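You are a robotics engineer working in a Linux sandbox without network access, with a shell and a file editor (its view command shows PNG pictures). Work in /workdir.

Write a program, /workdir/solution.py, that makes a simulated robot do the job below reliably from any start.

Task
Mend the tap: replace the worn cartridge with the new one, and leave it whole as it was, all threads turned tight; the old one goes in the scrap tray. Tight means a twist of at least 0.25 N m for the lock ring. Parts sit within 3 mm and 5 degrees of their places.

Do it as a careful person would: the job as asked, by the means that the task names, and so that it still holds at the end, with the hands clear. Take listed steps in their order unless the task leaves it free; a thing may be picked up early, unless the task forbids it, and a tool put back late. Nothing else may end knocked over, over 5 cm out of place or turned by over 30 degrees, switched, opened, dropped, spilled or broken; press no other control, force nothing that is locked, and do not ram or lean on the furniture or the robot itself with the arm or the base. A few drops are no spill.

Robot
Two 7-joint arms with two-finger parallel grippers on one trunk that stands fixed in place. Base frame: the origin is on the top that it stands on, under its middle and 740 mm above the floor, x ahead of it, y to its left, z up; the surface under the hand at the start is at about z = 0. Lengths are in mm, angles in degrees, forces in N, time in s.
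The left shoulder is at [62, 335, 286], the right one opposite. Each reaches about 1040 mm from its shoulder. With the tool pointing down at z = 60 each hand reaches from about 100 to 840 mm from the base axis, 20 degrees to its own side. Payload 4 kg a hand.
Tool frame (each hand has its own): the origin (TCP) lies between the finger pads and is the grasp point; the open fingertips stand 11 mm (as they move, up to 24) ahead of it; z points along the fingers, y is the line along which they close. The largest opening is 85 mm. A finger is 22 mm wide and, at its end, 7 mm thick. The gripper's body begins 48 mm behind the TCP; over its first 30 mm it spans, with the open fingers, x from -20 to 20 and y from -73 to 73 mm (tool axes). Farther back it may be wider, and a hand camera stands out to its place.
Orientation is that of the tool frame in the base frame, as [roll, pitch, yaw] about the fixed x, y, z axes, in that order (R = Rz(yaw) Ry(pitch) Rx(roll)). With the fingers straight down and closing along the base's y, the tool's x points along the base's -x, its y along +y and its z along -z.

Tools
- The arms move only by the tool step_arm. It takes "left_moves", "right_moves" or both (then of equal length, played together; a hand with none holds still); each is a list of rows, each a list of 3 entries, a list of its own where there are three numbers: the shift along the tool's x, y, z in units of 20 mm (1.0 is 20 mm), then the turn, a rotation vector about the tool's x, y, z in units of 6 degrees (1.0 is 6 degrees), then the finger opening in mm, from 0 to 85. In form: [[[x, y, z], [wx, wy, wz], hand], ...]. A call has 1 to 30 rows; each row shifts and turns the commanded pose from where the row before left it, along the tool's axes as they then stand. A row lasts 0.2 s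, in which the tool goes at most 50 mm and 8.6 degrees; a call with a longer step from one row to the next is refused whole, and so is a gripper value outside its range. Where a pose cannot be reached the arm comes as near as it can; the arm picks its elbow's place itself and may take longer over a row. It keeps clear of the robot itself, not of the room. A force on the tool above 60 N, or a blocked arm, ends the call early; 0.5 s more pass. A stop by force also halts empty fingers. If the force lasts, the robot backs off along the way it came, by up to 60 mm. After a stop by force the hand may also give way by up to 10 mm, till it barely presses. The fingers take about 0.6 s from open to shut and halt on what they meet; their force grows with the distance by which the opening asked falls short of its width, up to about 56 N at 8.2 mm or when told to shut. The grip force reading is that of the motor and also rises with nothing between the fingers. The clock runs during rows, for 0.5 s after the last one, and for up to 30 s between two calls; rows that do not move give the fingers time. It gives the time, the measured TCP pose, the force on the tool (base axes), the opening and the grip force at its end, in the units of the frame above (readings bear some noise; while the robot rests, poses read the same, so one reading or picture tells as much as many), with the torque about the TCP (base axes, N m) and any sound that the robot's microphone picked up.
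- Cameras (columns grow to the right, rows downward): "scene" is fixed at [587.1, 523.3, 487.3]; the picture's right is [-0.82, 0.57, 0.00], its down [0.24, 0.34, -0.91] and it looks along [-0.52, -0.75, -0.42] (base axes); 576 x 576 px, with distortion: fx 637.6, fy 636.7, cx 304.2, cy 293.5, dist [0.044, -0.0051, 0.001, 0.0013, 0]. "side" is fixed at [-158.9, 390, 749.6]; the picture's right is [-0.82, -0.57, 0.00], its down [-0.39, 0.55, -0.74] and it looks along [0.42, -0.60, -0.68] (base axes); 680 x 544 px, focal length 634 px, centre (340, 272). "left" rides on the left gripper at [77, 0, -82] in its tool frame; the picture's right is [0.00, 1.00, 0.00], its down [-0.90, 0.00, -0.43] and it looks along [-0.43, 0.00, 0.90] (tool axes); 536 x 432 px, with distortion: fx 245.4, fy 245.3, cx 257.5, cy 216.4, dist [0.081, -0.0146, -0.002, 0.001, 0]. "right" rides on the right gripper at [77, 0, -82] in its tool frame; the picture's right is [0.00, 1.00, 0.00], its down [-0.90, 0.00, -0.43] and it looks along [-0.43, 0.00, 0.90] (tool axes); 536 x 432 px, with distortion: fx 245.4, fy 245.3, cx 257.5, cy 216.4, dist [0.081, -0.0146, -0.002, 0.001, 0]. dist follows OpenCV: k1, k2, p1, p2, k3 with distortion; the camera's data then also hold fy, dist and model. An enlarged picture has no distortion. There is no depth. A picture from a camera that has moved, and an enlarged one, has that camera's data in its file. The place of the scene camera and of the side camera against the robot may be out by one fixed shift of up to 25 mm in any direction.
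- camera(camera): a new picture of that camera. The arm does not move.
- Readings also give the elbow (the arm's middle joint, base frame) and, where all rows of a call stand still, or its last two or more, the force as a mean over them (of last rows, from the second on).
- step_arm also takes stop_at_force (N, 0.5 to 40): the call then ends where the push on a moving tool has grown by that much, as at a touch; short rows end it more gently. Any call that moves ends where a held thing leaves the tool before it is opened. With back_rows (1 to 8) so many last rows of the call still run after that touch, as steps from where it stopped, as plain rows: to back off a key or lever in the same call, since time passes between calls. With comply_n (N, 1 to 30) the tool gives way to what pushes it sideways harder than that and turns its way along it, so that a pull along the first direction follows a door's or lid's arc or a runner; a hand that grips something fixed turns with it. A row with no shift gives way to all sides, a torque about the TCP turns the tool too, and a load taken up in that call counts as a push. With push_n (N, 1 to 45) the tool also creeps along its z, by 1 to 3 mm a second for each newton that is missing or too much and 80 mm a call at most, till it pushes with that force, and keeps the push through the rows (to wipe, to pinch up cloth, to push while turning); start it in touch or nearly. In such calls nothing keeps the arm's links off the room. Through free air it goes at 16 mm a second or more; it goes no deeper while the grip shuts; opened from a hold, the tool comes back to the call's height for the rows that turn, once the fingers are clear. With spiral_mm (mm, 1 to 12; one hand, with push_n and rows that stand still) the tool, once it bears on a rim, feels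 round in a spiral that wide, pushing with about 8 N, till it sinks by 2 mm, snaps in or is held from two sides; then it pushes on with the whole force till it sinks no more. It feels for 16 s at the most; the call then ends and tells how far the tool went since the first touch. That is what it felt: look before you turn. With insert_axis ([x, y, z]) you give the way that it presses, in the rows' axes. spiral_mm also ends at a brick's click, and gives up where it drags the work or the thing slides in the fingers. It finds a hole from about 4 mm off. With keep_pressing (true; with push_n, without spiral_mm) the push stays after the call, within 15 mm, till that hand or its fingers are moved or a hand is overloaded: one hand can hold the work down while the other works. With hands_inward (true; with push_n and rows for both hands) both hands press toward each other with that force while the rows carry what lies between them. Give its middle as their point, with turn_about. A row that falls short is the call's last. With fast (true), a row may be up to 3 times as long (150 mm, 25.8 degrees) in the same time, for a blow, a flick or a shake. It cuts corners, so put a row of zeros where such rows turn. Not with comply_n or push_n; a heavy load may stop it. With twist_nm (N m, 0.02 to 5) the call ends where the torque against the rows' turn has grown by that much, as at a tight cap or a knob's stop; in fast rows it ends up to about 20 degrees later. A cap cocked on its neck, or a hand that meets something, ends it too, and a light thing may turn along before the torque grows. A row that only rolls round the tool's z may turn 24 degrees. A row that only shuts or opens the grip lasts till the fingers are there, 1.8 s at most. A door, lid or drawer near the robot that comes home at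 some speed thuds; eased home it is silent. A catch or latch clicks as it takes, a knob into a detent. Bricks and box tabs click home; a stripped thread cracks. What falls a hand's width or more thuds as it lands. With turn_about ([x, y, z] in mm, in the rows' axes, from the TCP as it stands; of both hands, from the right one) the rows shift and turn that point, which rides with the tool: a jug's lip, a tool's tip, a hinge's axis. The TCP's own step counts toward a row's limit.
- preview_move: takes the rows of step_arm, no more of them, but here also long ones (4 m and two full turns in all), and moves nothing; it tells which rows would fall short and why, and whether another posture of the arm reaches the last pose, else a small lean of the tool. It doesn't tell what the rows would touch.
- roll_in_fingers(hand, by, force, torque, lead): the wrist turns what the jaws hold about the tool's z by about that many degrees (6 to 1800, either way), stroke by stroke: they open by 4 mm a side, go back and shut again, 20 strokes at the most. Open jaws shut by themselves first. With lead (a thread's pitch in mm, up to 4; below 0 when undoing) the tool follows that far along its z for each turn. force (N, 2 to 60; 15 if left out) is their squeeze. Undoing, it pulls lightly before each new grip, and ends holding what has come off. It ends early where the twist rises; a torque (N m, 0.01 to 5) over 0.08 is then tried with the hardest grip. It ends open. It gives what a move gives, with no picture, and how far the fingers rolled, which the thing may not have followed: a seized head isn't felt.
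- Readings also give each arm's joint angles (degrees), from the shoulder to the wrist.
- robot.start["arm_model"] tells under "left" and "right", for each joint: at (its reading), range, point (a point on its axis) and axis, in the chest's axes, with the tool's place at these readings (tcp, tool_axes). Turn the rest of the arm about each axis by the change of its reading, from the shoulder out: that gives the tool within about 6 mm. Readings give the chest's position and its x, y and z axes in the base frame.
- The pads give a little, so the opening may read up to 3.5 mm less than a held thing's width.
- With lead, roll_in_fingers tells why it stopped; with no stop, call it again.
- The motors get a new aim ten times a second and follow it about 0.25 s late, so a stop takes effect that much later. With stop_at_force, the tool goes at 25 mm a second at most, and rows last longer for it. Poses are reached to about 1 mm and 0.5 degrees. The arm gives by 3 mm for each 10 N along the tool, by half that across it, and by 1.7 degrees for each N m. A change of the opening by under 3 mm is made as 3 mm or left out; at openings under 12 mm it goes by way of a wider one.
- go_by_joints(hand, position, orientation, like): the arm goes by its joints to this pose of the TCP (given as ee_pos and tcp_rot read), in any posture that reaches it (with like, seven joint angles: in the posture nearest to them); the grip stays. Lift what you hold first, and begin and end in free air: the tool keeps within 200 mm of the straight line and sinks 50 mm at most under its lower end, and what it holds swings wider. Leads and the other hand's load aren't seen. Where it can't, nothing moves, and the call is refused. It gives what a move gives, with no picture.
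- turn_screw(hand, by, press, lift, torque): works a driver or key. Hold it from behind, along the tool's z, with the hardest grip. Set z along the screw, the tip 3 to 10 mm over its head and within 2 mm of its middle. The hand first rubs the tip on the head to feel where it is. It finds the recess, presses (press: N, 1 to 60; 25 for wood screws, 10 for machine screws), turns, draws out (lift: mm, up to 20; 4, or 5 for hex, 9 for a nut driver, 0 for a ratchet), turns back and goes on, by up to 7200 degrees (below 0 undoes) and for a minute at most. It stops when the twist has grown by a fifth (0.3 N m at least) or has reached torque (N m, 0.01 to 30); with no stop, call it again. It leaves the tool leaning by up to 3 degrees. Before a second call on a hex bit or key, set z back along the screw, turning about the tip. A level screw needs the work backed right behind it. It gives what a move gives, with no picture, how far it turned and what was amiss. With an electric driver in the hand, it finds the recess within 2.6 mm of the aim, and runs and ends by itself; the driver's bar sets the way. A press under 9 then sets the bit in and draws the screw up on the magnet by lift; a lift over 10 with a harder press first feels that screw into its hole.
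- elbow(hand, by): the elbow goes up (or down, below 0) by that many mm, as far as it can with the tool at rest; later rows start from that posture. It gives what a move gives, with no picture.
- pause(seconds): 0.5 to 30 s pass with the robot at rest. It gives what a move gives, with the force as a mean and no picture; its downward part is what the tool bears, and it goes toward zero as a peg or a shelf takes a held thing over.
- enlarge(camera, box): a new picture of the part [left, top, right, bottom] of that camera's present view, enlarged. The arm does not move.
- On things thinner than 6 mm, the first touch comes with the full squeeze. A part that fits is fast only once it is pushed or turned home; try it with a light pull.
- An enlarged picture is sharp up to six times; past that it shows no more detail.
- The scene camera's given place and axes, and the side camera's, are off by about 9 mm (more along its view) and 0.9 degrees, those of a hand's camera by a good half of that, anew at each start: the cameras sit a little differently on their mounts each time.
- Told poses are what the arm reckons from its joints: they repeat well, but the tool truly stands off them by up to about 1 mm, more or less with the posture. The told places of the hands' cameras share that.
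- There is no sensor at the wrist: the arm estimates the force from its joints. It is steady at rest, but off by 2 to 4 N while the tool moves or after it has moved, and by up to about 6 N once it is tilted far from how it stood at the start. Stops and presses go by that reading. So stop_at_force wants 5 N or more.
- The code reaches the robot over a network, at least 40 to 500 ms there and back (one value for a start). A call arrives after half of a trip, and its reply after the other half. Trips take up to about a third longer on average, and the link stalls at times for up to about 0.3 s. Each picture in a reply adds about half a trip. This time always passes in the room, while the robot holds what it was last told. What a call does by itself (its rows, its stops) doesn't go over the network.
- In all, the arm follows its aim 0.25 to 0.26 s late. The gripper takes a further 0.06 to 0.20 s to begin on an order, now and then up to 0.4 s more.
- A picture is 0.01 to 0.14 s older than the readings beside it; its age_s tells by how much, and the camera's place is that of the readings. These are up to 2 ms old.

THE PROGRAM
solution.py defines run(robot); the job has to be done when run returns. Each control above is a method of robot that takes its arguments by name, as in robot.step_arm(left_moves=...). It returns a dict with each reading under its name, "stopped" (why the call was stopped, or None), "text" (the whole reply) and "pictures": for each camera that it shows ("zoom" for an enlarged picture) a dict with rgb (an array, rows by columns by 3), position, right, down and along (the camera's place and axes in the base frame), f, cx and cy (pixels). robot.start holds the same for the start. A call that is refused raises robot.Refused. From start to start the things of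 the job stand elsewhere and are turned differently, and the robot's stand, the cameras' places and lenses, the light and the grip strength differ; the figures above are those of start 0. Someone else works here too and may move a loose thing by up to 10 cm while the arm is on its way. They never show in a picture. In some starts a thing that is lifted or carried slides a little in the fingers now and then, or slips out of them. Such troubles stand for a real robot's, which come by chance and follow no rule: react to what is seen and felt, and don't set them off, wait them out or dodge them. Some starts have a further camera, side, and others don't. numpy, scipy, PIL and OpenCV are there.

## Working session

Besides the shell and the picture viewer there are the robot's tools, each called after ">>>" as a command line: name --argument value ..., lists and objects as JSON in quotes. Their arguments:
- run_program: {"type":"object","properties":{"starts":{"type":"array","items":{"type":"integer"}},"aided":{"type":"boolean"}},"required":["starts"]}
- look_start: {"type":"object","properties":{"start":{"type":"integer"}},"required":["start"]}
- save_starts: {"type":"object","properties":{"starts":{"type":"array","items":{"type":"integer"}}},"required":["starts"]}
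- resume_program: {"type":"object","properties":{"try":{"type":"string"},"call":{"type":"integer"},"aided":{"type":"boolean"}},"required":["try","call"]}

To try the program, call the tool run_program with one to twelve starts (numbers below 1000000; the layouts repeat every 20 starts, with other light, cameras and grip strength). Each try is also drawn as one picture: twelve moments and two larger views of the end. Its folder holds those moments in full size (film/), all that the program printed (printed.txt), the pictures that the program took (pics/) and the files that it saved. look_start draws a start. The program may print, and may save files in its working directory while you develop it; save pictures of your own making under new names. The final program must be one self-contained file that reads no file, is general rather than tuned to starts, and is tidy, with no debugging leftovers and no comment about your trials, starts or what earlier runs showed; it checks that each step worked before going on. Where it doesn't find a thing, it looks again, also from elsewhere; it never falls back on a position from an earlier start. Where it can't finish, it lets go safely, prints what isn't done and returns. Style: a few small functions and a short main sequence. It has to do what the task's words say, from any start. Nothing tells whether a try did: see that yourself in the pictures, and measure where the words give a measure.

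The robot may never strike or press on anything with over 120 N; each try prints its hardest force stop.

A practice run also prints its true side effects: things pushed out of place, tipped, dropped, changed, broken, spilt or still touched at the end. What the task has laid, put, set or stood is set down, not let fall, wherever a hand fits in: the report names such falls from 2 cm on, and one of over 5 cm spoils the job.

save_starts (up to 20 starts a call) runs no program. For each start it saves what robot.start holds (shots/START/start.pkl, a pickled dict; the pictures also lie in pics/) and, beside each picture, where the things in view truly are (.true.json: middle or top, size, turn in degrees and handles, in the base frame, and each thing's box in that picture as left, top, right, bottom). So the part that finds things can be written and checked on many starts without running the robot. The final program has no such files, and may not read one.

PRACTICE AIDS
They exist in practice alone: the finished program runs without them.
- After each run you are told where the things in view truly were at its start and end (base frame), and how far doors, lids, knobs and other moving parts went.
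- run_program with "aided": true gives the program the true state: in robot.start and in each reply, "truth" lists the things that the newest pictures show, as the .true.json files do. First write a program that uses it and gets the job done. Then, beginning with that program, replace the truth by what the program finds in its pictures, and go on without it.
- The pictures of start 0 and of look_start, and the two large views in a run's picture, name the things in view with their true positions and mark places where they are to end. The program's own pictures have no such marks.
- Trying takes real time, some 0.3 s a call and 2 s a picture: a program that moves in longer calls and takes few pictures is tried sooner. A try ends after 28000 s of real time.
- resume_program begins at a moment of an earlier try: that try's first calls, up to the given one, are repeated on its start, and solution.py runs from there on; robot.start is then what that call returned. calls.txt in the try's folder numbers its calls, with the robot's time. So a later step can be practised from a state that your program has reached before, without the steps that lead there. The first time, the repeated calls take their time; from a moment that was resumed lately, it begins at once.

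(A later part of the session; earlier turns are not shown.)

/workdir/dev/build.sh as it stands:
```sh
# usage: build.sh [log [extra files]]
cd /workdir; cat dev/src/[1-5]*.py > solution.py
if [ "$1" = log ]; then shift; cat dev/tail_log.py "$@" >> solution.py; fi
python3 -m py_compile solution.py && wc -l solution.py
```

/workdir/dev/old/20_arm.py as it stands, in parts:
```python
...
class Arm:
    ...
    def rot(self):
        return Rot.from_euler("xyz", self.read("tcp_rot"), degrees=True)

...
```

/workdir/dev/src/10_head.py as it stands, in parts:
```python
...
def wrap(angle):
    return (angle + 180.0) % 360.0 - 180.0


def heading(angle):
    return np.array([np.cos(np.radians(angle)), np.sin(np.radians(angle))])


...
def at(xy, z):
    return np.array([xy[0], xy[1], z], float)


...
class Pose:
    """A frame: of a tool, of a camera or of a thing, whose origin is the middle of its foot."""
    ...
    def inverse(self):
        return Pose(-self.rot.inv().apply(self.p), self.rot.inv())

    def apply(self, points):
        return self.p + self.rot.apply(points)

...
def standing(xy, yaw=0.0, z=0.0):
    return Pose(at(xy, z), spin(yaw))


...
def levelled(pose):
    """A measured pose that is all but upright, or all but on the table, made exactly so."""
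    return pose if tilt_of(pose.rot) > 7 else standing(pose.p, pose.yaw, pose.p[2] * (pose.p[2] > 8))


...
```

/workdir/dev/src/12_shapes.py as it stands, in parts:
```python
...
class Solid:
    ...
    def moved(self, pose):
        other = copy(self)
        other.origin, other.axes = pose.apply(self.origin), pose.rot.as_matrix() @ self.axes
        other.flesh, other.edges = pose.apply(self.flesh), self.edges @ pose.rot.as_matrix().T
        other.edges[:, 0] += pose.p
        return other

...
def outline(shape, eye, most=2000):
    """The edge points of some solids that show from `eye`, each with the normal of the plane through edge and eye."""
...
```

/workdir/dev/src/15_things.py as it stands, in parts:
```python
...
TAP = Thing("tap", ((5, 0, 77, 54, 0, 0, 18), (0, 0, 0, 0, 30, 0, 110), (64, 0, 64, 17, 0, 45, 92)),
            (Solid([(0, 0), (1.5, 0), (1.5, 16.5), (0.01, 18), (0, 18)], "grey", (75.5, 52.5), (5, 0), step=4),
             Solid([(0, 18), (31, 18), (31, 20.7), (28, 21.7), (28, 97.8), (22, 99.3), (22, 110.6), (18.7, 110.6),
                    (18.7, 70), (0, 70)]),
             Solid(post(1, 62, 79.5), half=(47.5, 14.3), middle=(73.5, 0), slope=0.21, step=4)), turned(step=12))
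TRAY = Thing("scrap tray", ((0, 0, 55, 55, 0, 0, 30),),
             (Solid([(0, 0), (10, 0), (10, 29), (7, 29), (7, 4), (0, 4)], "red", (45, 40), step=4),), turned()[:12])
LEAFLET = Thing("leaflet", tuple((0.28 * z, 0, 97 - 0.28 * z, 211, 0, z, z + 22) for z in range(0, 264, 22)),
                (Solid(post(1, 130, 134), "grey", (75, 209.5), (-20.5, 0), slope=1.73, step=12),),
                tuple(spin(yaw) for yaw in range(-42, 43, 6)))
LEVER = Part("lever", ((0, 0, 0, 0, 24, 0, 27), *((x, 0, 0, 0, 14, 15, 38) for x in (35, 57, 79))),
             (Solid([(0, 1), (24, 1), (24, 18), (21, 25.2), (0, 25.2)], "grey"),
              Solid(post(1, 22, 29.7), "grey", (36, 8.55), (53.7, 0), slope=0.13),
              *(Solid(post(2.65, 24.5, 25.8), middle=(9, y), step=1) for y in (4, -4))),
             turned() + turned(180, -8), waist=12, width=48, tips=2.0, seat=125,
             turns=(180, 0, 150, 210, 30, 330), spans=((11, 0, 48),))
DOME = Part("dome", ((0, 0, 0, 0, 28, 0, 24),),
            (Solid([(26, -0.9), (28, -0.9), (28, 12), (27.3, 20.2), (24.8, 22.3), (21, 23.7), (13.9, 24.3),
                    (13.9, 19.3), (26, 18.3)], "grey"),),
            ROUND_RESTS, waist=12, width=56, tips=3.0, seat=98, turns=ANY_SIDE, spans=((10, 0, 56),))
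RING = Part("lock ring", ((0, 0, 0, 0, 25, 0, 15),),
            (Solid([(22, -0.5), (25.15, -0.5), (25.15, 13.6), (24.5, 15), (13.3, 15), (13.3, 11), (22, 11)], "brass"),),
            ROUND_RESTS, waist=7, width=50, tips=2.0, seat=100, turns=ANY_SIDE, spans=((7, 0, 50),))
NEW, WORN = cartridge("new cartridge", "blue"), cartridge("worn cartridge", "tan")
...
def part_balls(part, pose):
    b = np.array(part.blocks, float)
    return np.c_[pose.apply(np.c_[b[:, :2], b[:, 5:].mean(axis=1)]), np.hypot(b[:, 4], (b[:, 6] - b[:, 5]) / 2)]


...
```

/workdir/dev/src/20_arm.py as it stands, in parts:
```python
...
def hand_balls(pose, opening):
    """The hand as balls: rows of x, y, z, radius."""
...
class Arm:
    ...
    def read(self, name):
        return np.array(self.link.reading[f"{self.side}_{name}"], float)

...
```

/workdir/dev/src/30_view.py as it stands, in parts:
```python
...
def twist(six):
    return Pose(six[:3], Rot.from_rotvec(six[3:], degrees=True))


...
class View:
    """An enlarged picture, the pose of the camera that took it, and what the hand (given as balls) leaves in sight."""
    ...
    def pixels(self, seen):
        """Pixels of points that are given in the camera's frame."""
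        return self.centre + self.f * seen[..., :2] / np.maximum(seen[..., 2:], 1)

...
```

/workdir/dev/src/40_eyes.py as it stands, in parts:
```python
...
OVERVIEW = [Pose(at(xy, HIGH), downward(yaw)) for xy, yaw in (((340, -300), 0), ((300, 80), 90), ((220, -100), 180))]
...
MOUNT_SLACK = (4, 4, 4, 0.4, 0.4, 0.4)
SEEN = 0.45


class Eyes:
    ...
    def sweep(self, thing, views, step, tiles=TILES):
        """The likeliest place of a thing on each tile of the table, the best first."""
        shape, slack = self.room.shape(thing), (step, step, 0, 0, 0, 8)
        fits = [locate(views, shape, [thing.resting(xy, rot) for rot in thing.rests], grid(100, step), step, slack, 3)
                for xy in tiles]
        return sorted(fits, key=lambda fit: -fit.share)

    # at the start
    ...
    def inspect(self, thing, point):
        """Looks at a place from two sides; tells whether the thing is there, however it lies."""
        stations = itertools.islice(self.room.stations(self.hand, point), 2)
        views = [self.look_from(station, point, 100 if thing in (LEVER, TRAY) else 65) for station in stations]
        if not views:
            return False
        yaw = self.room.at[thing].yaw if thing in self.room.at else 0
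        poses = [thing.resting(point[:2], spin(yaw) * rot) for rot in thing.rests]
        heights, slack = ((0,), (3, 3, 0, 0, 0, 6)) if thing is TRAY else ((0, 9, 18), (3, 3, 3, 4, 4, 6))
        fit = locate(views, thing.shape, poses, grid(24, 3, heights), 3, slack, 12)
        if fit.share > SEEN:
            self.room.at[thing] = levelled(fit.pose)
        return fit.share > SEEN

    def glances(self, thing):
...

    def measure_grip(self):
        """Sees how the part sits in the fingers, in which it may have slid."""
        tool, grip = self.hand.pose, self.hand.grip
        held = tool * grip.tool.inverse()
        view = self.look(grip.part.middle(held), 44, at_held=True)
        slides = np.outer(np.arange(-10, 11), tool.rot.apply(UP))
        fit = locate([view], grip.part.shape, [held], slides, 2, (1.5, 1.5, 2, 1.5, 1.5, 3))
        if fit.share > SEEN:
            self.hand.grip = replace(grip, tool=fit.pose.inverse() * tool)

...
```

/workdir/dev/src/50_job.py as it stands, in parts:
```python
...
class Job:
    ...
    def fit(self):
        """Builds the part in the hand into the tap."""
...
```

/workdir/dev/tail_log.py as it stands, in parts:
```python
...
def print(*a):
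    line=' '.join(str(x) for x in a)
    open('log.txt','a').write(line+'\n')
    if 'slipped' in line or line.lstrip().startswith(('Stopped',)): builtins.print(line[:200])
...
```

View /workdir/runs/024_start0/film.png

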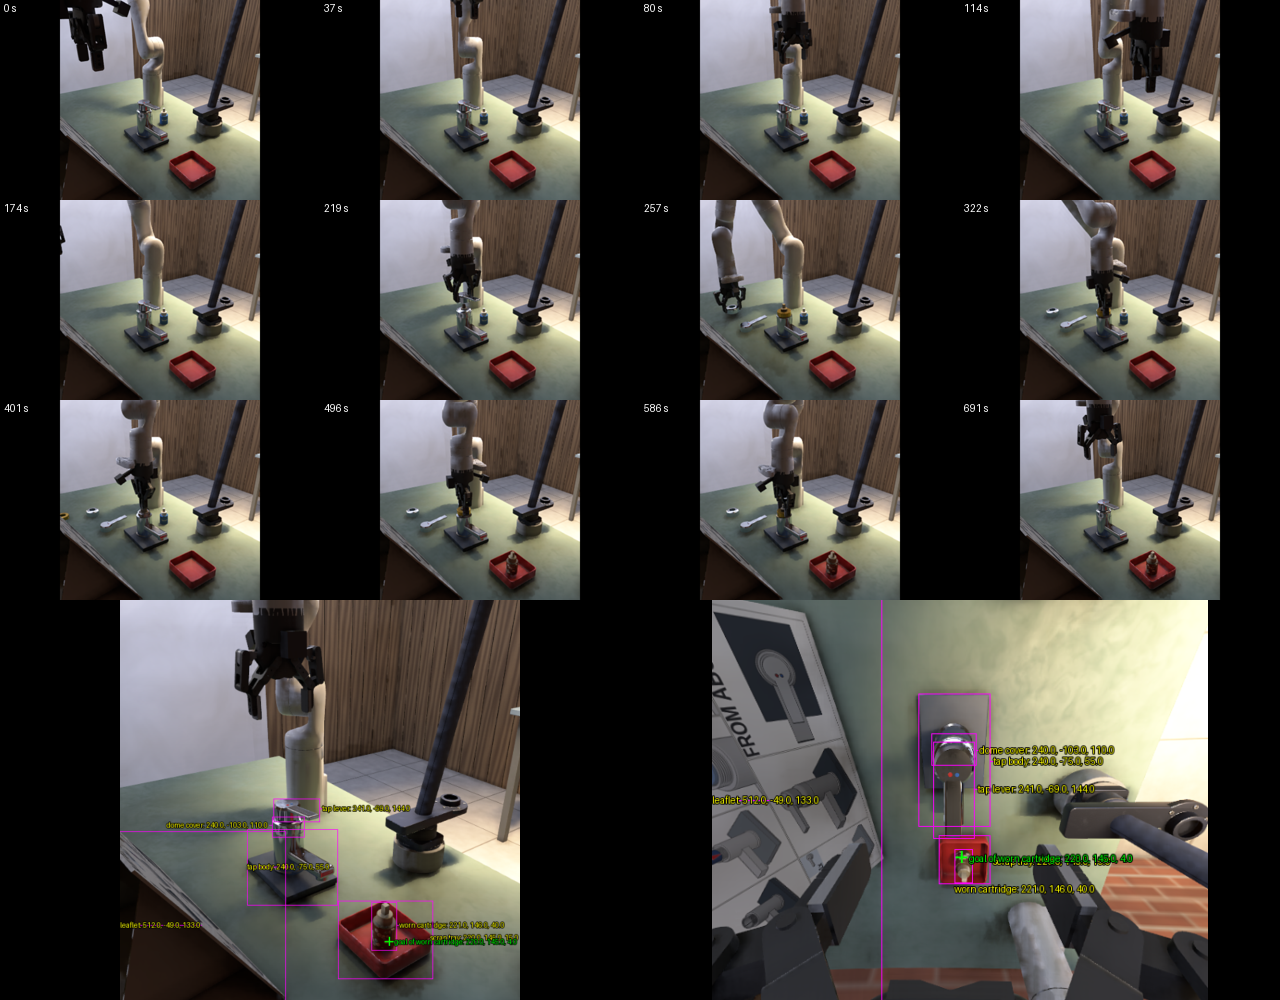

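```bash
cd /workdir && cat runs/024_start101/log.txt | cut -c1-200; ls runs/024_start0/pics | head -80; cat dev/vis.py
```

```text
   swing 5.5 [41.0, 15.0, -1.0, 70.0, 0.0, 95.0, 138.0]
   swing 14.1 [-8.0, 16.0, 3.0, 71.0, -1.0, 94.0, 11.0]
   swing 23.4 [59.0, 26.0, -2.0, 45.0, 1.0, 110.0, 30.0]
   sweep tap [290.  53.]/0:0.46 [466. 107.]/0:0.28 [468. -37.]/0:0.25 cpu 53 pic 3
   calibrate True 0.79 [288.6  51.1   0.   89.6   0. ] err [-1.4  1.1  0.  -0.4] [-0.  -4.2  4.1  0.4 -0.  -0.2]
   sweep tap [289.  51.]/0:0.73 cpu 2 pic 3
   calibrate True 0.79 [288.6  51.1   0.   89.7   0. ] err [-1.4  1.1  0.  -0.3] [-0.1 -4.2  4.1  0.4  0.  -0.2]
   sweep leaflet [513.  64.]/0:0.98 [529. 377.]/0:0.64 [515.  97.]/0:0.62 cpu 4 pic 3
   swing 83.6 [56.0, 22.0, -2.0, 93.0, 1.0, 66.0, 45.0]
   swing 90.8 [56.0, 23.0, -3.0, 91.0, 1.0, 66.0, 135.0]
   calibrate True 0.8 [289.6  50.8   0.   89.7   0. ] err [-0.4  0.8  0.  -0.3] [ 2.5 -3.3  4.4  0.4 -0.4 -0. ]
   sweep scrap tray [272. 298.]/0:0.81 [272. 298.]/0:0.81 [369. 302.]/0:0.15 cpu 9 pic 11
   swing 116.7 [68.0, 44.0, 0.0, 38.0, 0.0, 98.0, -86.0]
   swing 127.9 [75.0, 44.0, -0.0, 38.0, 0.0, 98.0, 86.0]
   inspect scrap tray True 0.73 [269.1 295.5   0.   89.7   0. ] err [-0.9  0.5  0.  -0.3] cpu 1 pic 11
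   sweep new cartridge [140. -97.]/0:0.56 [140. -97.]/0:0.55 [149. -98.]/0:0.28 cpu 24 pic 13
   swing 163.6 [59.0, -7.0, -2.0, 111.0, -0.0, 77.0, -80.0]
   inspect new cartridge True 0.85 [ 139.5  -97.4   -0.5 -179.9    0.4] err [-1.8  0.6 -0.5  2.1] cpu 2 pic 13
take_off 171.8 call 53 lever
   swing 185.5 [59.0, 19.0, 0.0, 81.0, 0.0, 80.0, -149.0]
   measure_tap tap True 0.86 [289.8  50.9   0.   89.7   0. ] err [-0.2  0.9  0.  -0.3] cpu 1 pic 15
   heard pop 206.6
park 207.8 call 77
   swing 217.5 [53.0, 11.0, -2.0, 111.0, 0.0, 58.0, 14.0]
   grip lever 0.78 [ 238.8 -119.4   43.3    0.     0.8] err [ 0.4  0.6 -1.7  0. ] slid [1.1 0.7 1.2] cpu 0 pic 17
set_down 223.8 call 84 [ 240.  -120.     0.    -0.3]
    228.0 {'stop_at_force': 6.0} [ 241.4 -120.8   22.5] 180 [-1.  -0.3 -1.4] 0.12
   measure lever True 0.87 [ 239.  -120.1    0.     0.     0. ] err [-0.4  0.9  0.   0. ] cpu 0 pic 18
take_off 231.7 call 89 dome
   measure_tap tap True 0.84 [289.2  50.4   0.   89.4   0. ] err [-0.8  1.4  0.  -0.6] cpu 0 pic 19
   heard pop 250.8
park 252.6 call 104
   grip dome 0.77 [ 338.8 -299.2   43.9   89.4    0.2] err [-0.2  0.8 -0.1 -0.6] slid [ 0.  -1.   0.8] cpu 0 pic 21
set_down 258.6 call 108 [ 340.  -300.     0.    89.4]
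    263.4 {'stop_at_force': 6.0} [ 340.1 -300.7   22.6] 89 [-0.9 -1.3  0.6] -0.01
   measure dome True 0.96 [ 340.  -299.9    0.    89.4    0. ] err [-0.   1.1  0.  -0.6] cpu 0 pic 22
take_off 266.6 call 113 lock ring
   measure_tap tap True 0.82 [289.3  50.5   0.   89.6   0. ] err [-0.7  1.5  0.  -0.4] cpu 0 pic 23
   MOVED 369.0 lock ring [288.0, 51.0, 118.0] -19.0 -> [290.0, 49.0, 113.0] -46.0 0 hand [289.1  50.4 132.1]
park 395.2 call 166
   grip lock ring 0.92 [ 459.5 -318.3   44.4   89.8    0.7] err [ -0.5  -0.3  -0.6 169.8] slid [ 0.7 -1.1  0.6] cpu 0 pic 25
set_down 404.1 call 171 [ 460.  -320.     0.    89.6]
    408.4 {'stop_at_force': 6.0} [ 460.7 -321.5   22.8] 90 [-1.2 -1.  -0.6] -0.1
   measure lock ring True 0.97 [ 460.  -319.6    0.    90.2    0. ] err [  0.    0.4   0.  170.2] cpu 0 pic 26
take_off 411.5 call 176 worn cartridge
   measure_tap tap True 0.74 [288.7  50.8   0.   89.7   0. ] err [-1.3  1.8  0.  -0.3] cpu 0 pic 27
scrap 444.9 call 204
   swing 452.4 [71.0, 56.0, -1.0, 28.0, 1.0, 96.0, 18.0]
   grip worn cartridge 0.89 [268.3 297.2  77.   89.8   1.1] err [-0.7  0.5 -3.  -0.2] slid [ 1.  -0.3  2.8] cpu 0 pic 29
   measure scrap tray True 0.83 [269.4 295.8   0.   89.8   0. ] err [-0.6  0.8  0.  -0.2] cpu 0 pic 30
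set_down 453.9 call 210 [269.1 295.5   4.   89.7]
    459.2 {'stop_at_force': 6.0} [269.4 295.6  84.5] 90 [-0.5  0.2  0.7] 0.06
   measure worn cartridge True 0.87 [268.3 296.3   4.   89.5   0. ] err [-0.7  0.6  0.  -0.5] cpu 0 pic 31
pick_up 462.4 call 215 new cartridge
   grasp new cartridge width 10 turn 0 lean 0 world lean 0 direct True leeway 47
   swing 469.9 [61.0, 3.0, -10.0, 130.0, 0.0, 47.0, 109.0]
   measure new cartridge True 0.88 [140.1 -97.4   0.  178.1   0. ] err [-1.2  0.6  0.   0.1] cpu 0 pic 32
fit 481.9 call 228
   measure_tap tap True 0.77 [289.   50.6   0.   89.6   0. ] err [-1.   1.6  0.  -0.4] cpu 0 pic 33
   grip new cartridge 0.9 [267.6  51.3 169.3  -0.3   0.3] err [ 0.9  1.3  0.3 -0.3] slid [-0.9 -0.9 -0.8] cpu 0 pic 35
    497.6 {'stop_at_force': 6.0} [290.1  50.1 188.4] 0 [-1.1 -1.4 -1. ] -0.19
   !! 516.1 [291.3  49.1 156.3] ['the right tool went since the first touch: [1.1, -0.8, -14.1]']
    517.6 {'stop_at_force': 6.0} [291.4  48.7 156.4] -1 [-2.1  1.2  0. ] -0.07
pick_up 523.1 call 243 lock ring
   grasp lock ring width 50 turn 0 lean 0 world lean 0 direct True leeway 35
   measure lock ring True 0.95 [ 460.2 -319.8    0.    90.4    0. ] err [  0.2   0.2   0.  170.4] cpu 0 pic 36
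fit 539.5 call 252
   swing 547.5 [58.0, 23.0, 2.0, 90.0, -1.0, 67.0, 118.0]
   measure_tap tap True 0.8 [289.3  50.2   0.   89.6   0. ] err [-0.7  1.2  0.  -0.4] cpu 0 pic 37
   grip lock ring 0.82 [309.2  48.8 199.  173.9   0.3] err [ -0.8   0.8  -0.  170.9] slid [-0.1  0.5  1.1] cpu 0 pic 39
    557.0 {'stop_at_force': 6.0} [289.2  49.7 129. ] 174 [-1.  -0.1  0.7] 0.09
    608.9 {'twist_nm': 0.35} [290.   51.3 125.9] 92 [ 1.2  0.  -0.5] 0.09
    675.6 {'twist_nm': 0.35} [289.6  50.5 123.2] 116 [ 1.5  1.1 -1.2] -0.21
pick_up 686.6 call 327 dome
   grasp dome width 56 turn 0 lean 0 world lean 0 direct True leeway 94
   swing 693.3 [8.0, 3.0, 2.0, 121.0, 0.0, 56.0, 83.0]
   measure dome True 0.98 [ 339.7 -300.1    0.    88.9    0. ] err [-0.3  0.9  0.  -1.1] cpu 0 pic 40
fit 702.9 call 335
   measure_tap tap True 0.82 [289.   50.2   0.   89.3   0. ] err [-1.   1.2  0.  -0.7] cpu 0 pic 41
   grip dome 0.86 [288.4  29.1 200.1  89.7   0.1] err [-0.6  1.1  0.1 -1.3] slid [-0.2 -0.5  1. ] cpu 0 pic 43
    719.2 {'stop_at_force': 6.0} [289.6  50.4 122.5] 89 [-0.8  0.3  1.4] 0.01
press 719.2 call 344 dome [289.   50.2 120.6  89.3]
    726.0 {'stop_at_force': 6.0} [288.7  50.5 147.4] 89 [-1.3 -0.4  1.1] -0.05
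   heard snap 731.0
pick_up 732.4 call 354 lever
   grasp lever width 48 turn 180 lean 0 world lean 0 direct True leeway 42
   swing 738.5 [43.0, 3.0, -7.0, 123.0, 1.0, 54.0, 130.0]
   measure lever True 0.85 [ 239.  -119.9    0.     0.8    0. ] err [-0.4  1.1  0.   0.8] cpu 0 pic 44
fit 751.5 call 366
   swing 766.0 [60.0, 24.0, 1.0, 88.0, -0.0, 68.0, -151.0]
   measure_tap tap True 0.8 [289.3  50.3   0.   89.6   0. ] err [-0.7  1.3  0.  -0.4] cpu 0 pic 45
   grip lever 0.85 [289.3  70.9 199.2  87.4   0.1] err [-0.1  0.5  0.2 -1.6] slid [-1.3  0.5  0.9] cpu 0 pic 47
    778.0 {'stop_at_force': 6.0} [290.   48.8 150.1] -88 [-1.4 -0.3 -0.1] -0.04
press 778.0 call 382 lever [289.3  50.3 148.1 -88.5]
    784.9 {'stop_at_force': 6.0} [289.   50.8 176.2] -88 [-2.3 -0.5  0.8] 0.17
   heard snap 794.8
withdraw 796.2 call 397
000_left.json
000_left.png
000_right.json
000_right.png
000_scene.json
000_scene.png
000_side.json
000_side.png
009_zoom.json
009_zoom.png
014_zoom.json
014_zoom.png
017_zoom.json
017_zoom.png
026_zoom.json
026_zoom.png
027_zoom.json
027_zoom.png
031_zoom.json
031_zoom.png
032_zoom.json
032_zoom.png
034_zoom.json
034_zoom.png
035_zoom.json
035_zoom.png
038_zoom.json
038_zoom.png
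039_zoom.json
039_zoom.png
045_zoom.json
045_zoom.png
051_zoom.json
051_zoom.png
058_zoom.json
058_zoom.png
061_zoom.json
061_zoom.png
067_zoom.json
067_zoom.png
071_zoom.json
071_zoom.png
077_zoom.json
077_zoom.png
078_zoom.json
078_zoom.png
099_zoom.json
099_zoom.png
105_zoom.json
105_zoom.png
109_zoom.json
109_zoom.png
110_zoom.json
110_zoom.png
123_zoom.json
123_zoom.png
129_zoom.json
129_zoom.png
133_zoom.json
133_zoom.png
134_zoom.json
134_zoom.png
191_zoom.json
191_zoom.png
196_zoom.json
196_zoom.png
200_zoom.json
200_zoom.png
201_zoom.json
201_zoom.png
222_zoom.json
222_zoom.png
223_zoom.json
223_zoom.png
229_zoom.json
229_zoom.png
232_zoom.json
232_zoom.png
241_zoom.json
241_zoom.png
"""Offline harness for the perception code."""
import sys,json,glob,types,time,pickle,os,numpy as np,cv2
FILES=['10_head.py','12_shapes.py','15_things.py','20_arm.py','30_view.py']
S=types.ModuleType('S'); sys.modules['S']=S; S.PIXEL=0.5
exec(compile(''.join(open('/workdir/dev/src/'+f).read() for f in FILES),'S','exec'),S.__dict__)
from S import *
np.set_printoptions(precision=2,suppress=True,linewidth=200)
NOMOUNT=Pose(np.zeros(3),Rot.identity())
TN={'new cartridge':'new cartridge','worn cartridge':'worn cartridge','lever':'tap lever','dome':'dome cover','lock ring':'lock ring','tap':'tap body','scrap tray':'faucet scrap','leaflet':'leaflet'}
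def true(T,name):
    t=T[TN[name]]; c=t.get('centre') or t['top']; xy=np.array(c[:2]); yaw=t['yaw']; z=t.get('foot_top_z',[0])[0] if name not in('tap','scrap tray','leaflet') else 0
    if name=='tap': return standing(xy+28*heading(yaw),yaw+180)
    if name=='lever': return standing(xy+33.6*heading(yaw),yaw+180,z)
    if 'cartridge' in name: return standing(xy-1.3*heading(yaw+90),yaw+90,z)
    if name=='leaflet': return standing(xy,yaw+90)
    return standing(xy,yaw+180,z)
def load(d):
    log=json.load(open(d+'/log.json')); fs=[f for f in sorted(glob.glob(d+'/pics/*.png')) if '/000_' not in f]
    assert len(log)==len(fs),(d,len(log),len(fs))
    for l,f in zip(log,fs): l['file']=f; l['tool']=Pose(np.array(l['p']),Rot.from_euler('xyz',l['rot'],degrees=True))
    return log
def shot(l):
    f=l if isinstance(l,str) else l['file']
    j=json.load(open(f.replace('.png','.json'))); im=cv2.imread(f)[...,::-1]
    if 'dist' in j:
        K=np.array([[j['f'],0,j['cx']-.5],[0,j['fy'],j['cy']-.5],[0,0,1]]); K2=K.copy(); K2[1,1]=j['f']
        im=cv2.undistort(np.ascontiguousarray(im),K,np.array(j['dist'],float),None,K2)
    j['rgb']=im; return j
def view(l,mount=NOMOUNT,table=(-.04,-.11)):
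    s=shot(l); balls=hand_balls(l['tool'],l['opening'])
    if l['load'] and not l['tag'].startswith('held'):
        part=PARTS[l['load']]; balls=np.r_[balls,part_balls(part,true(l['truth'],part.name))]
    v=View(s,mount,np.float32(table),balls); v.rgb=s['rgb']; return v
def draw(v,items,scale=1,text=''):
    im=np.ascontiguousarray(v.rgb[...,::-1]); cv2.drawContours(im,cv2.findContours(np.uint8(v.sight[0,1:-1,1:-1]),cv2.RETR_LIST,cv2.CHAIN_APPROX_NONE)[0],-1,(0,160,255),1)
    im=cv2.resize(im,None,fx=scale,fy=scale,interpolation=cv2.INTER_CUBIC)
    for k,(shape,pose) in enumerate(items):
        seen=v.camera.inverse()*pose; P,_=outline(shape,seen.inverse().p)
        for u in (v.pixels(seen.apply(P))+.5)*scale-.5:
            if abs(u).max()<5000: cv2.circle(im,tuple(np.rint(u*16).astype(int).tolist()),int(16*1.1),[(255,0,255),(0,255,255),(0,255,0)][k%3],-1,cv2.LINE_AA,4)
    cv2.putText(im,text,(3,14),0,0.5,(0,255,255),1,cv2.LINE_AA)
    return im
def tile(ims,cols,out='/workdir/v/t.png',h=None):
    if h: ims=[cv2.resize(i,None,fx=h/i.shape[0],fy=h/i.shape[0],interpolation=cv2.INTER_AREA) for i in ims]
    H=max(i.shape[0] for i in ims); W=max(i.shape[1] for i in ims)
    ims=[np.pad(i,((0,H-i.shape[0]),(0,W-i.shape[1]),(0,0))) for i in ims]
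    while len(ims)%cols: ims.append(np.zeros_like(ims[0]))
    cv2.imwrite(out,np.vstack([np.hstack(ims[i:i+cols]) for i in range(0,len(ims),cols)]))
def six(p): return np.r_[p.p,p.rot.as_rotvec(degrees=True)]
RUNS=sorted(glob.glob('/workdir/runs/021_*')+glob.glob('/workdir/runs/023_*'))
PARTS={p.name:p for p in (LEVER,DOME,RING,NEW,WORN,TRAY,TAP,LEAFLET)}
def tapshape(names): return TAP.shape+tuple(s.moved(standing((0,0),PARTS[n].front,PARTS[n].seat)) for n in names for s in PARTS[n].shape)
ALL=['worn cartridge','lock ring','dome','lever']
def tableref(log):
    P=grid(200,20)*[1,2,1]+[300,-100,0]; out=[]
    for l in log[:3]:
        v=view(l,table=(0,0)); out.append(v.sample(v.tint,slice(None),P[v.sample(v.sight,0,P)]).T)
    return np.median(np.vstack(out),0)
def err(p,q): return np.r_[p.p-q.p,wrap(p.yaw-q.yaw)]
```

```bash
cd /workdir && cat > dev/vis.py <<'EOF'
"""Offline harness for the perception code."""
import sys,json,glob,types,time,pickle,os,numpy as np,cv2
FILES=['10_head.py','12_shapes.py','15_things.py','20_arm.py','30_view.py','35_room.py','40_eyes.py']
S=types.ModuleType('S'); sys.modules['S']=S
exec(compile(''.join(open('/workdir/dev/src/'+f).read() for f in FILES),'S','exec'),S.__dict__)
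from S import *
np.set_printoptions(precision=2,suppress=True,linewidth=200)
NOMOUNT=Pose(np.zeros(3),Rot.identity())
TN={'new cartridge':'new cartridge','worn cartridge':'worn cartridge','lever':'tap lever','dome':'dome cover','lock ring':'lock ring','tap':'tap body','scrap tray':'faucet scrap','leaflet':'leaflet'}
def true(T,name):
    t=T[TN[name]]; c=t.get('centre') or t['top']; xy=np.array(c[:2]); yaw=t['yaw']; z=t.get('foot_top_z',[0])[0] if name not in('tap','scrap tray','leaflet') else 0
    if name=='tap': return standing(xy+28*heading(yaw),yaw+180)
    if name=='lever': return standing(xy+33.6*heading(yaw),yaw+180,z)
    if 'cartridge' in name: return standing(xy-1.3*heading(yaw+90),yaw+90,z)
    if name=='leaflet': return standing(xy,yaw+90)
    return standing(xy,yaw+180,z)
def load(d):
    log=json.load(open(d+'/log.json')); fs=[f for f in sorted(glob.glob(d+'/pics/*.png')) if '/000_' not in f]
    assert len(log)==len(fs),(d,len(log),len(fs))
    for l,f in zip(log,fs): l['file']=f; l['tool']=Pose(np.array(l['p']),Rot.from_euler('xyz',l['rot'],degrees=True))
    return log
def shot(l):
    f=l if isinstance(l,str) else l['file']
    j=json.load(open(f.replace('.png','.json'))); im=cv2.imread(f)[...,::-1]
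    if 'dist' in j:
        K=np.array([[j['f'],0,j['cx']-.5],[0,j['fy'],j['cy']-.5],[0,0,1]]); K2=K.copy(); K2[1,1]=j['f']
        im=cv2.undistort(np.ascontiguousarray(im),K,np.array(j['dist'],float),None,K2)
    j['rgb']=im; return j
def view(l,mount=None,table=None):
    s=shot(l); balls=hand_balls(l['tool'],l['opening'])
    if mount is None: mount=twist(np.array(l['mount']))
    if table is None: table=l['table']
    if l['load'] and not l['tag'].startswith(('held','measure_grip')):
        part=PARTS[l['load']]; balls=np.r_[balls,part_balls(part,twist(np.array(l['held'])) if 'held' in l else true(l['truth'],part.name))]
    v=View(s,mount,np.float32(table),balls); v.rgb=s['rgb']; return v
def draw(v,items,scale=1,text=''):
    im=np.ascontiguousarray(v.rgb[...,::-1]); cv2.drawContours(im,cv2.findContours(np.uint8(v.sight[0,1:-1,1:-1]),cv2.RETR_LIST,cv2.CHAIN_APPROX_NONE)[0],-1,(0,160,255),1)
    im=cv2.resize(im,None,fx=scale,fy=scale,interpolation=cv2.INTER_CUBIC)
    for k,(shape,pose) in enumerate(items):
        seen=v.camera.inverse()*pose; P,_=outline(shape,seen.inverse().p)
        for u in (v.pixels(seen.apply(P))+.5)*scale-.5:
            if abs(u).max()<5000: cv2.circle(im,tuple(np.rint(u*16).astype(int).tolist()),int(16*1.1),[(255,0,255),(0,255,255),(0,255,0)][k%3],-1,cv2.LINE_AA,4)
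    cv2.putText(im,text,(3,14),0,0.5,(0,255,255),1,cv2.LINE_AA)
    return im
def tile(ims,cols,out='/workdir/v/t.png',h=None):
    if h: ims=[cv2.resize(i,None,fx=h/i.shape[0],fy=h/i.shape[0],interpolation=cv2.INTER_AREA) for i in ims]
    H=max(i.shape[0] for i in ims); W=max(i.shape[1] for i in ims)
    ims=[np.pad(i,((0,H-i.shape[0]),(0,W-i.shape[1]),(0,0))) for i in ims]
    while len(ims)%cols: ims.append(np.zeros_like(ims[0]))
    cv2.imwrite(out,np.vstack([np.hstack(ims[i:i+cols]) for i in range(0,len(ims),cols)]))
def six(p): return np.r_[p.p,p.rot.as_rotvec(degrees=True)]
RUNS=sorted(glob.glob('/workdir/runs/021_*')+glob.glob('/workdir/runs/023_*'))
PARTS={p.name:p for p in (LEVER,DOME,RING,NEW,WORN,TRAY,TAP,LEAFLET)}
def tapshape(names): return TAP.shape+tuple(s.moved(standing((0,0),PARTS[n].front,PARTS[n].seat)) for n in names for s in PARTS[n].shape)
ALL=['worn cartridge','lock ring','dome','lever']
def err(p,q): return np.r_[p.p-q.p,wrap(p.yaw-q.yaw)]
EOF
cat > v/e1.py <<'EOF'
import sys; sys.path.insert(0,'/workdir/dev')
from vis import *
log=load('/workdir/runs/024_start0')
m=twist(np.array(log[20]['mount'])); t=log[20]['table']
ims=[draw(view(log[i],m,t),[(NEW.shape,standing((653.5,-622.8),-48,13.7)),(NEW.shape,true(log[i]['truth'],'new cartridge'))],1,str(i)) for i in (0,1,2,13,14,15)]
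print([i.shape for i in ims])
tile(ims,3,h=480)
EOF
python3 v/e1.py
```

```text
[(434, 536, 3), (434, 536, 3), (434, 536, 3), (434, 536, 3), (434, 536, 3), (434, 536, 3)]
```

View /workdir/v/t.png

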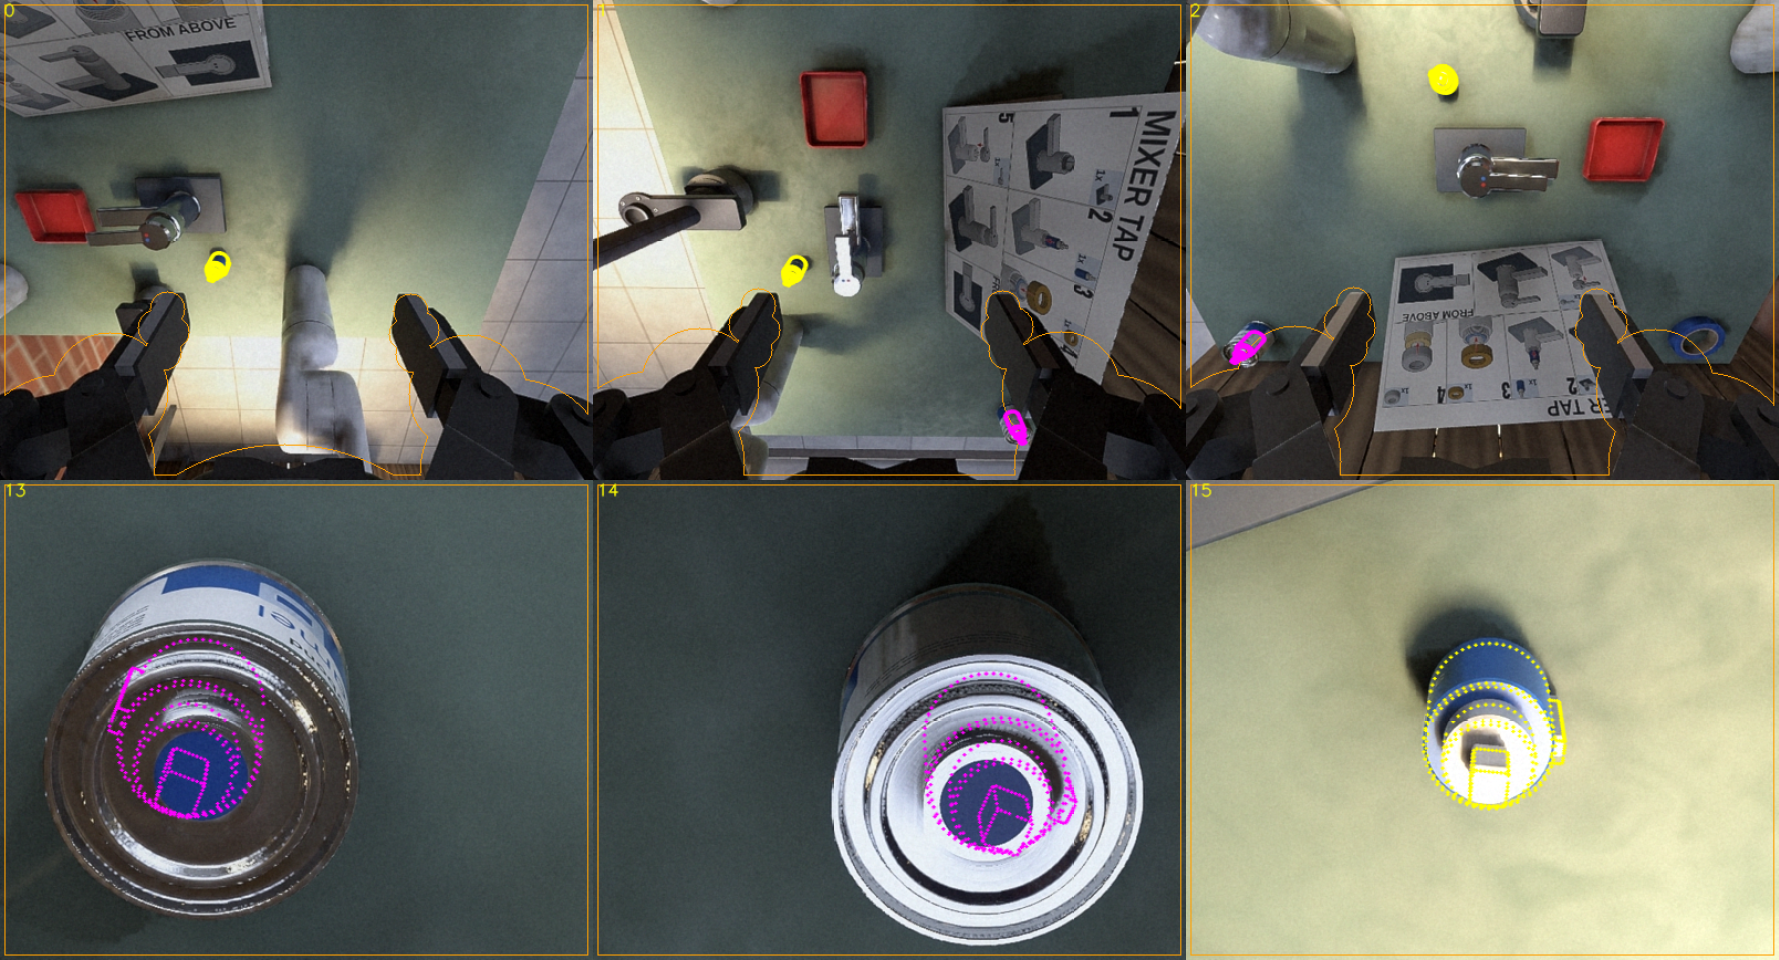

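```bash
cd /workdir && grep -l slipped runs/02[123]_*/log.txt runs/02[123]_*/printed.txt 2>/dev/null; for f in runs/02[123]_*/log.txt; do grep -H -B3 -A4 slipped $f | cut -c1-230; done | head -90
```

```text
runs/023_start114/log.txt
runs/023_start117/log.txt
runs/023_start120/log.txt
runs/023_start122/log.txt
runs/021_start100/printed.txt
runs/021_start102/printed.txt
runs/023_start114/log.txt-fit 335.4 [] [ 15.5  31.4   1.2 123.2  -1.6  25.7 -82.2]
runs/023_start114/log.txt-   !! 336.7 [ 399.8 -239.1  172.2] ['stopped in row 4 (right hand): the held thing left the tool; the commanded pose is now the measured one']
runs/023_start114/log.txt-   SLID 336.7 lock ring [ 1.700e+00  2.040e+01  1.498e+02 -1.000e-01  0.000e+00] hand [ 399.8 -239.1  172.2] op 0.0 20.2
runs/023_start114/log.txt:the lock ring slipped out of the fingers
runs/023_start114/log.txt-   DROP lock ring 336.7 [ 399.8 -239.1  172.2]
runs/023_start114/log.txt-   fell to {'name': 'lock ring', 'centre': [381.0, -247.0, 8.0], 'size': [50.0, 50.0, 15.0], 'yaw': 111.0, 'tilt': 0, 'foot_top_z': [0.0, 15.0]}
runs/023_start114/log.txt-pick_up 341.7 ['lock ring'] [ 17.2   5.8   2.7  95.9  -0.2  78.1 -83.6]
runs/023_start114/log.txt-fit 353.5 [] [ 15.3  29.6   1.7 127.2  -3.2  23.3 -80. ]
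runs/023_start117/log.txt-fit 290.6 [] [ 42.3  14.1  19.  138.2  -8.3  38.4   3.6]
runs/023_start117/log.txt-   !! 292.0 [ 235.8 -235.3  236.2] ['stopped in row 4 (right hand): the held thing left the tool; the commanded pose is now the measured one']
runs/023_start117/log.txt-   SLID 292.0 new cartridge [ 48.2  56.8 165.3  18.   90. ] hand [ 235.8 -235.3  236.2] op 0.0 47.7
runs/023_start117/log.txt:the new cartridge slipped out of the fingers
runs/023_start117/log.txt-   DROP new cartridge 292.0 [ 235.8 -235.3  236.2]
runs/023_start117/log.txt-   fell to {'name': 'new cartridge', 'centre': [270.0, -282.0, 19.0], 'size': [35.0, 38.0, 71.0], 'yaw': 38.0, 'tilt': 90, 'foot_top_z': [-5.0, 43.0]}
runs/023_start117/log.txt-   fell to {'name': 'new cartridge', 'centre': [270.0, -282.0, 19.0], 'size': [35.0, 38.0, 71.0], 'yaw': 38.0, 'tilt': 90, 'foot_top_z': [-5.0, 43.0]}
runs/023_start117/log.txt-Stopped: not upright on the table. Not done: fit the new cartridge, fit the lock ring, fit the dome, fit the lever
runs/023_start120/log.txt-    341.2 {'stop_at_force': 6.0} [219.5 146.2  91.2] 90 [-0.6  0.2  1.7] 0.13 [70.  39.6 -2.4 92.3  2.5 48.  16.4] STOP
runs/023_start120/log.txt-pick_up 343.8 ['new cartridge'] [69.5 33.4 -3.3 87.6  2.4 58.9 16.5]
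runs/023_start120/log.txt-   !! 356.1 [ 119.8 -146.   112.5] ['stopped in row 3 (right hand): the held thing left the tool; the commanded pose is now the measured one']
runs/023_start120/log.txt:the new cartridge slipped out of the fingers
runs/023_start120/log.txt-   DROP new cartridge 356.1 [ 119.8 -146.   112.5]
runs/023_start120/log.txt-   fell to {'name': 'new cartridge', 'centre': [120.0, -152.0, 36.0], 'size': [35.0, 38.0, 71.0], 'yaw': 157.0, 'tilt': 0, 'foot_top_z': [0.0, 71.0]}
runs/023_start120/log.txt-pick_up 361.4 ['new cartridge'] [ 68.   -8.3  -1.9 110.6  -0.9  87.5  -4.1]
runs/023_start120/log.txt-fit 373.5 [] [ 69.4  13.8  -0.6 138.3  -0.8  37.9  -2.2]
runs/023_start122/log.txt-   heard thud 410.0
runs/023_start122/log.txt-   !! 410.0 [121.4 -98.4 261.1] ['heard: thud', 'stopped in row 6 (right hand): the held thing left the tool; the commanded pose is now the measured one']
runs/023_start122/log.txt-   SLID 410.0 new cartridge [ 100.5  -37.2  166.2 -120.6   86. ] hand [121.4 -98.4 261.1] op 0.0 38.7
runs/023_start122/log.txt:the new cartridge slipped out of the fingers
runs/023_start122/log.txt-   DROP new cartridge 410.0 [121.4 -98.4 261.1]
runs/023_start122/log.txt-   MOVED 412.2 new cartridge [112.0, -63.0, 20.0] 167.0 -> [66.0, -22.0, 17.0] -35.0 90 hand [121.3 -98.5 261. ]
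runs/023_start122/log.txt-   fell to {'name': 'new cartridge', 'centre': [66.0, -22.0, 17.0], 'size': [35.0, 38.0, 71.0], 'yaw': -35.0, 'tilt': 90, 'foot_top_z': [-8.0, 42.0]}
runs/023_start122/log.txt-Stopped: no clear way for the hand. Not done: fit the new cartridge, fit the lock ring, fit the dome, fit the lever
```

```bash
cd /workdir && python3 - <<'EOF'
import re
p='dev/src/40_eyes.py'; s=open(p).read()
s=s.replace("SEEN = 0.45\n","SEEN, SURE = 0.45, 0.56\n")
s=s.replace("""        if fit.share > SEEN:
            self.room.at[thing] = levelled(fit.pose)
        return fit.share > SEEN
""","""        if fit.share > SURE:
            self.room.at[thing] = levelled(fit.pose)
        return fit.share > SURE
""")
s=s.replace("""        return sorted(fits, key=lambda fit: -fit.share)
""","""        near = self.room.at.get(thing, self.room.at.get(TAP, OVERVIEW[2])).p
        return sorted(fits, key=lambda fit: np.linalg.norm((fit.pose.p - near)[:2]) / 3000 - fit.share)
""")
s=s.replace('''"""The likeliest place of a thing on each tile of the table, the best first."""''','''"""The likeliest place of a thing on each tile of the table, the plainest and nearest first."""''')
open(p,'w').write(s)
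EOF
bash dev/build.sh log
```

```text
1424 solution.py
```

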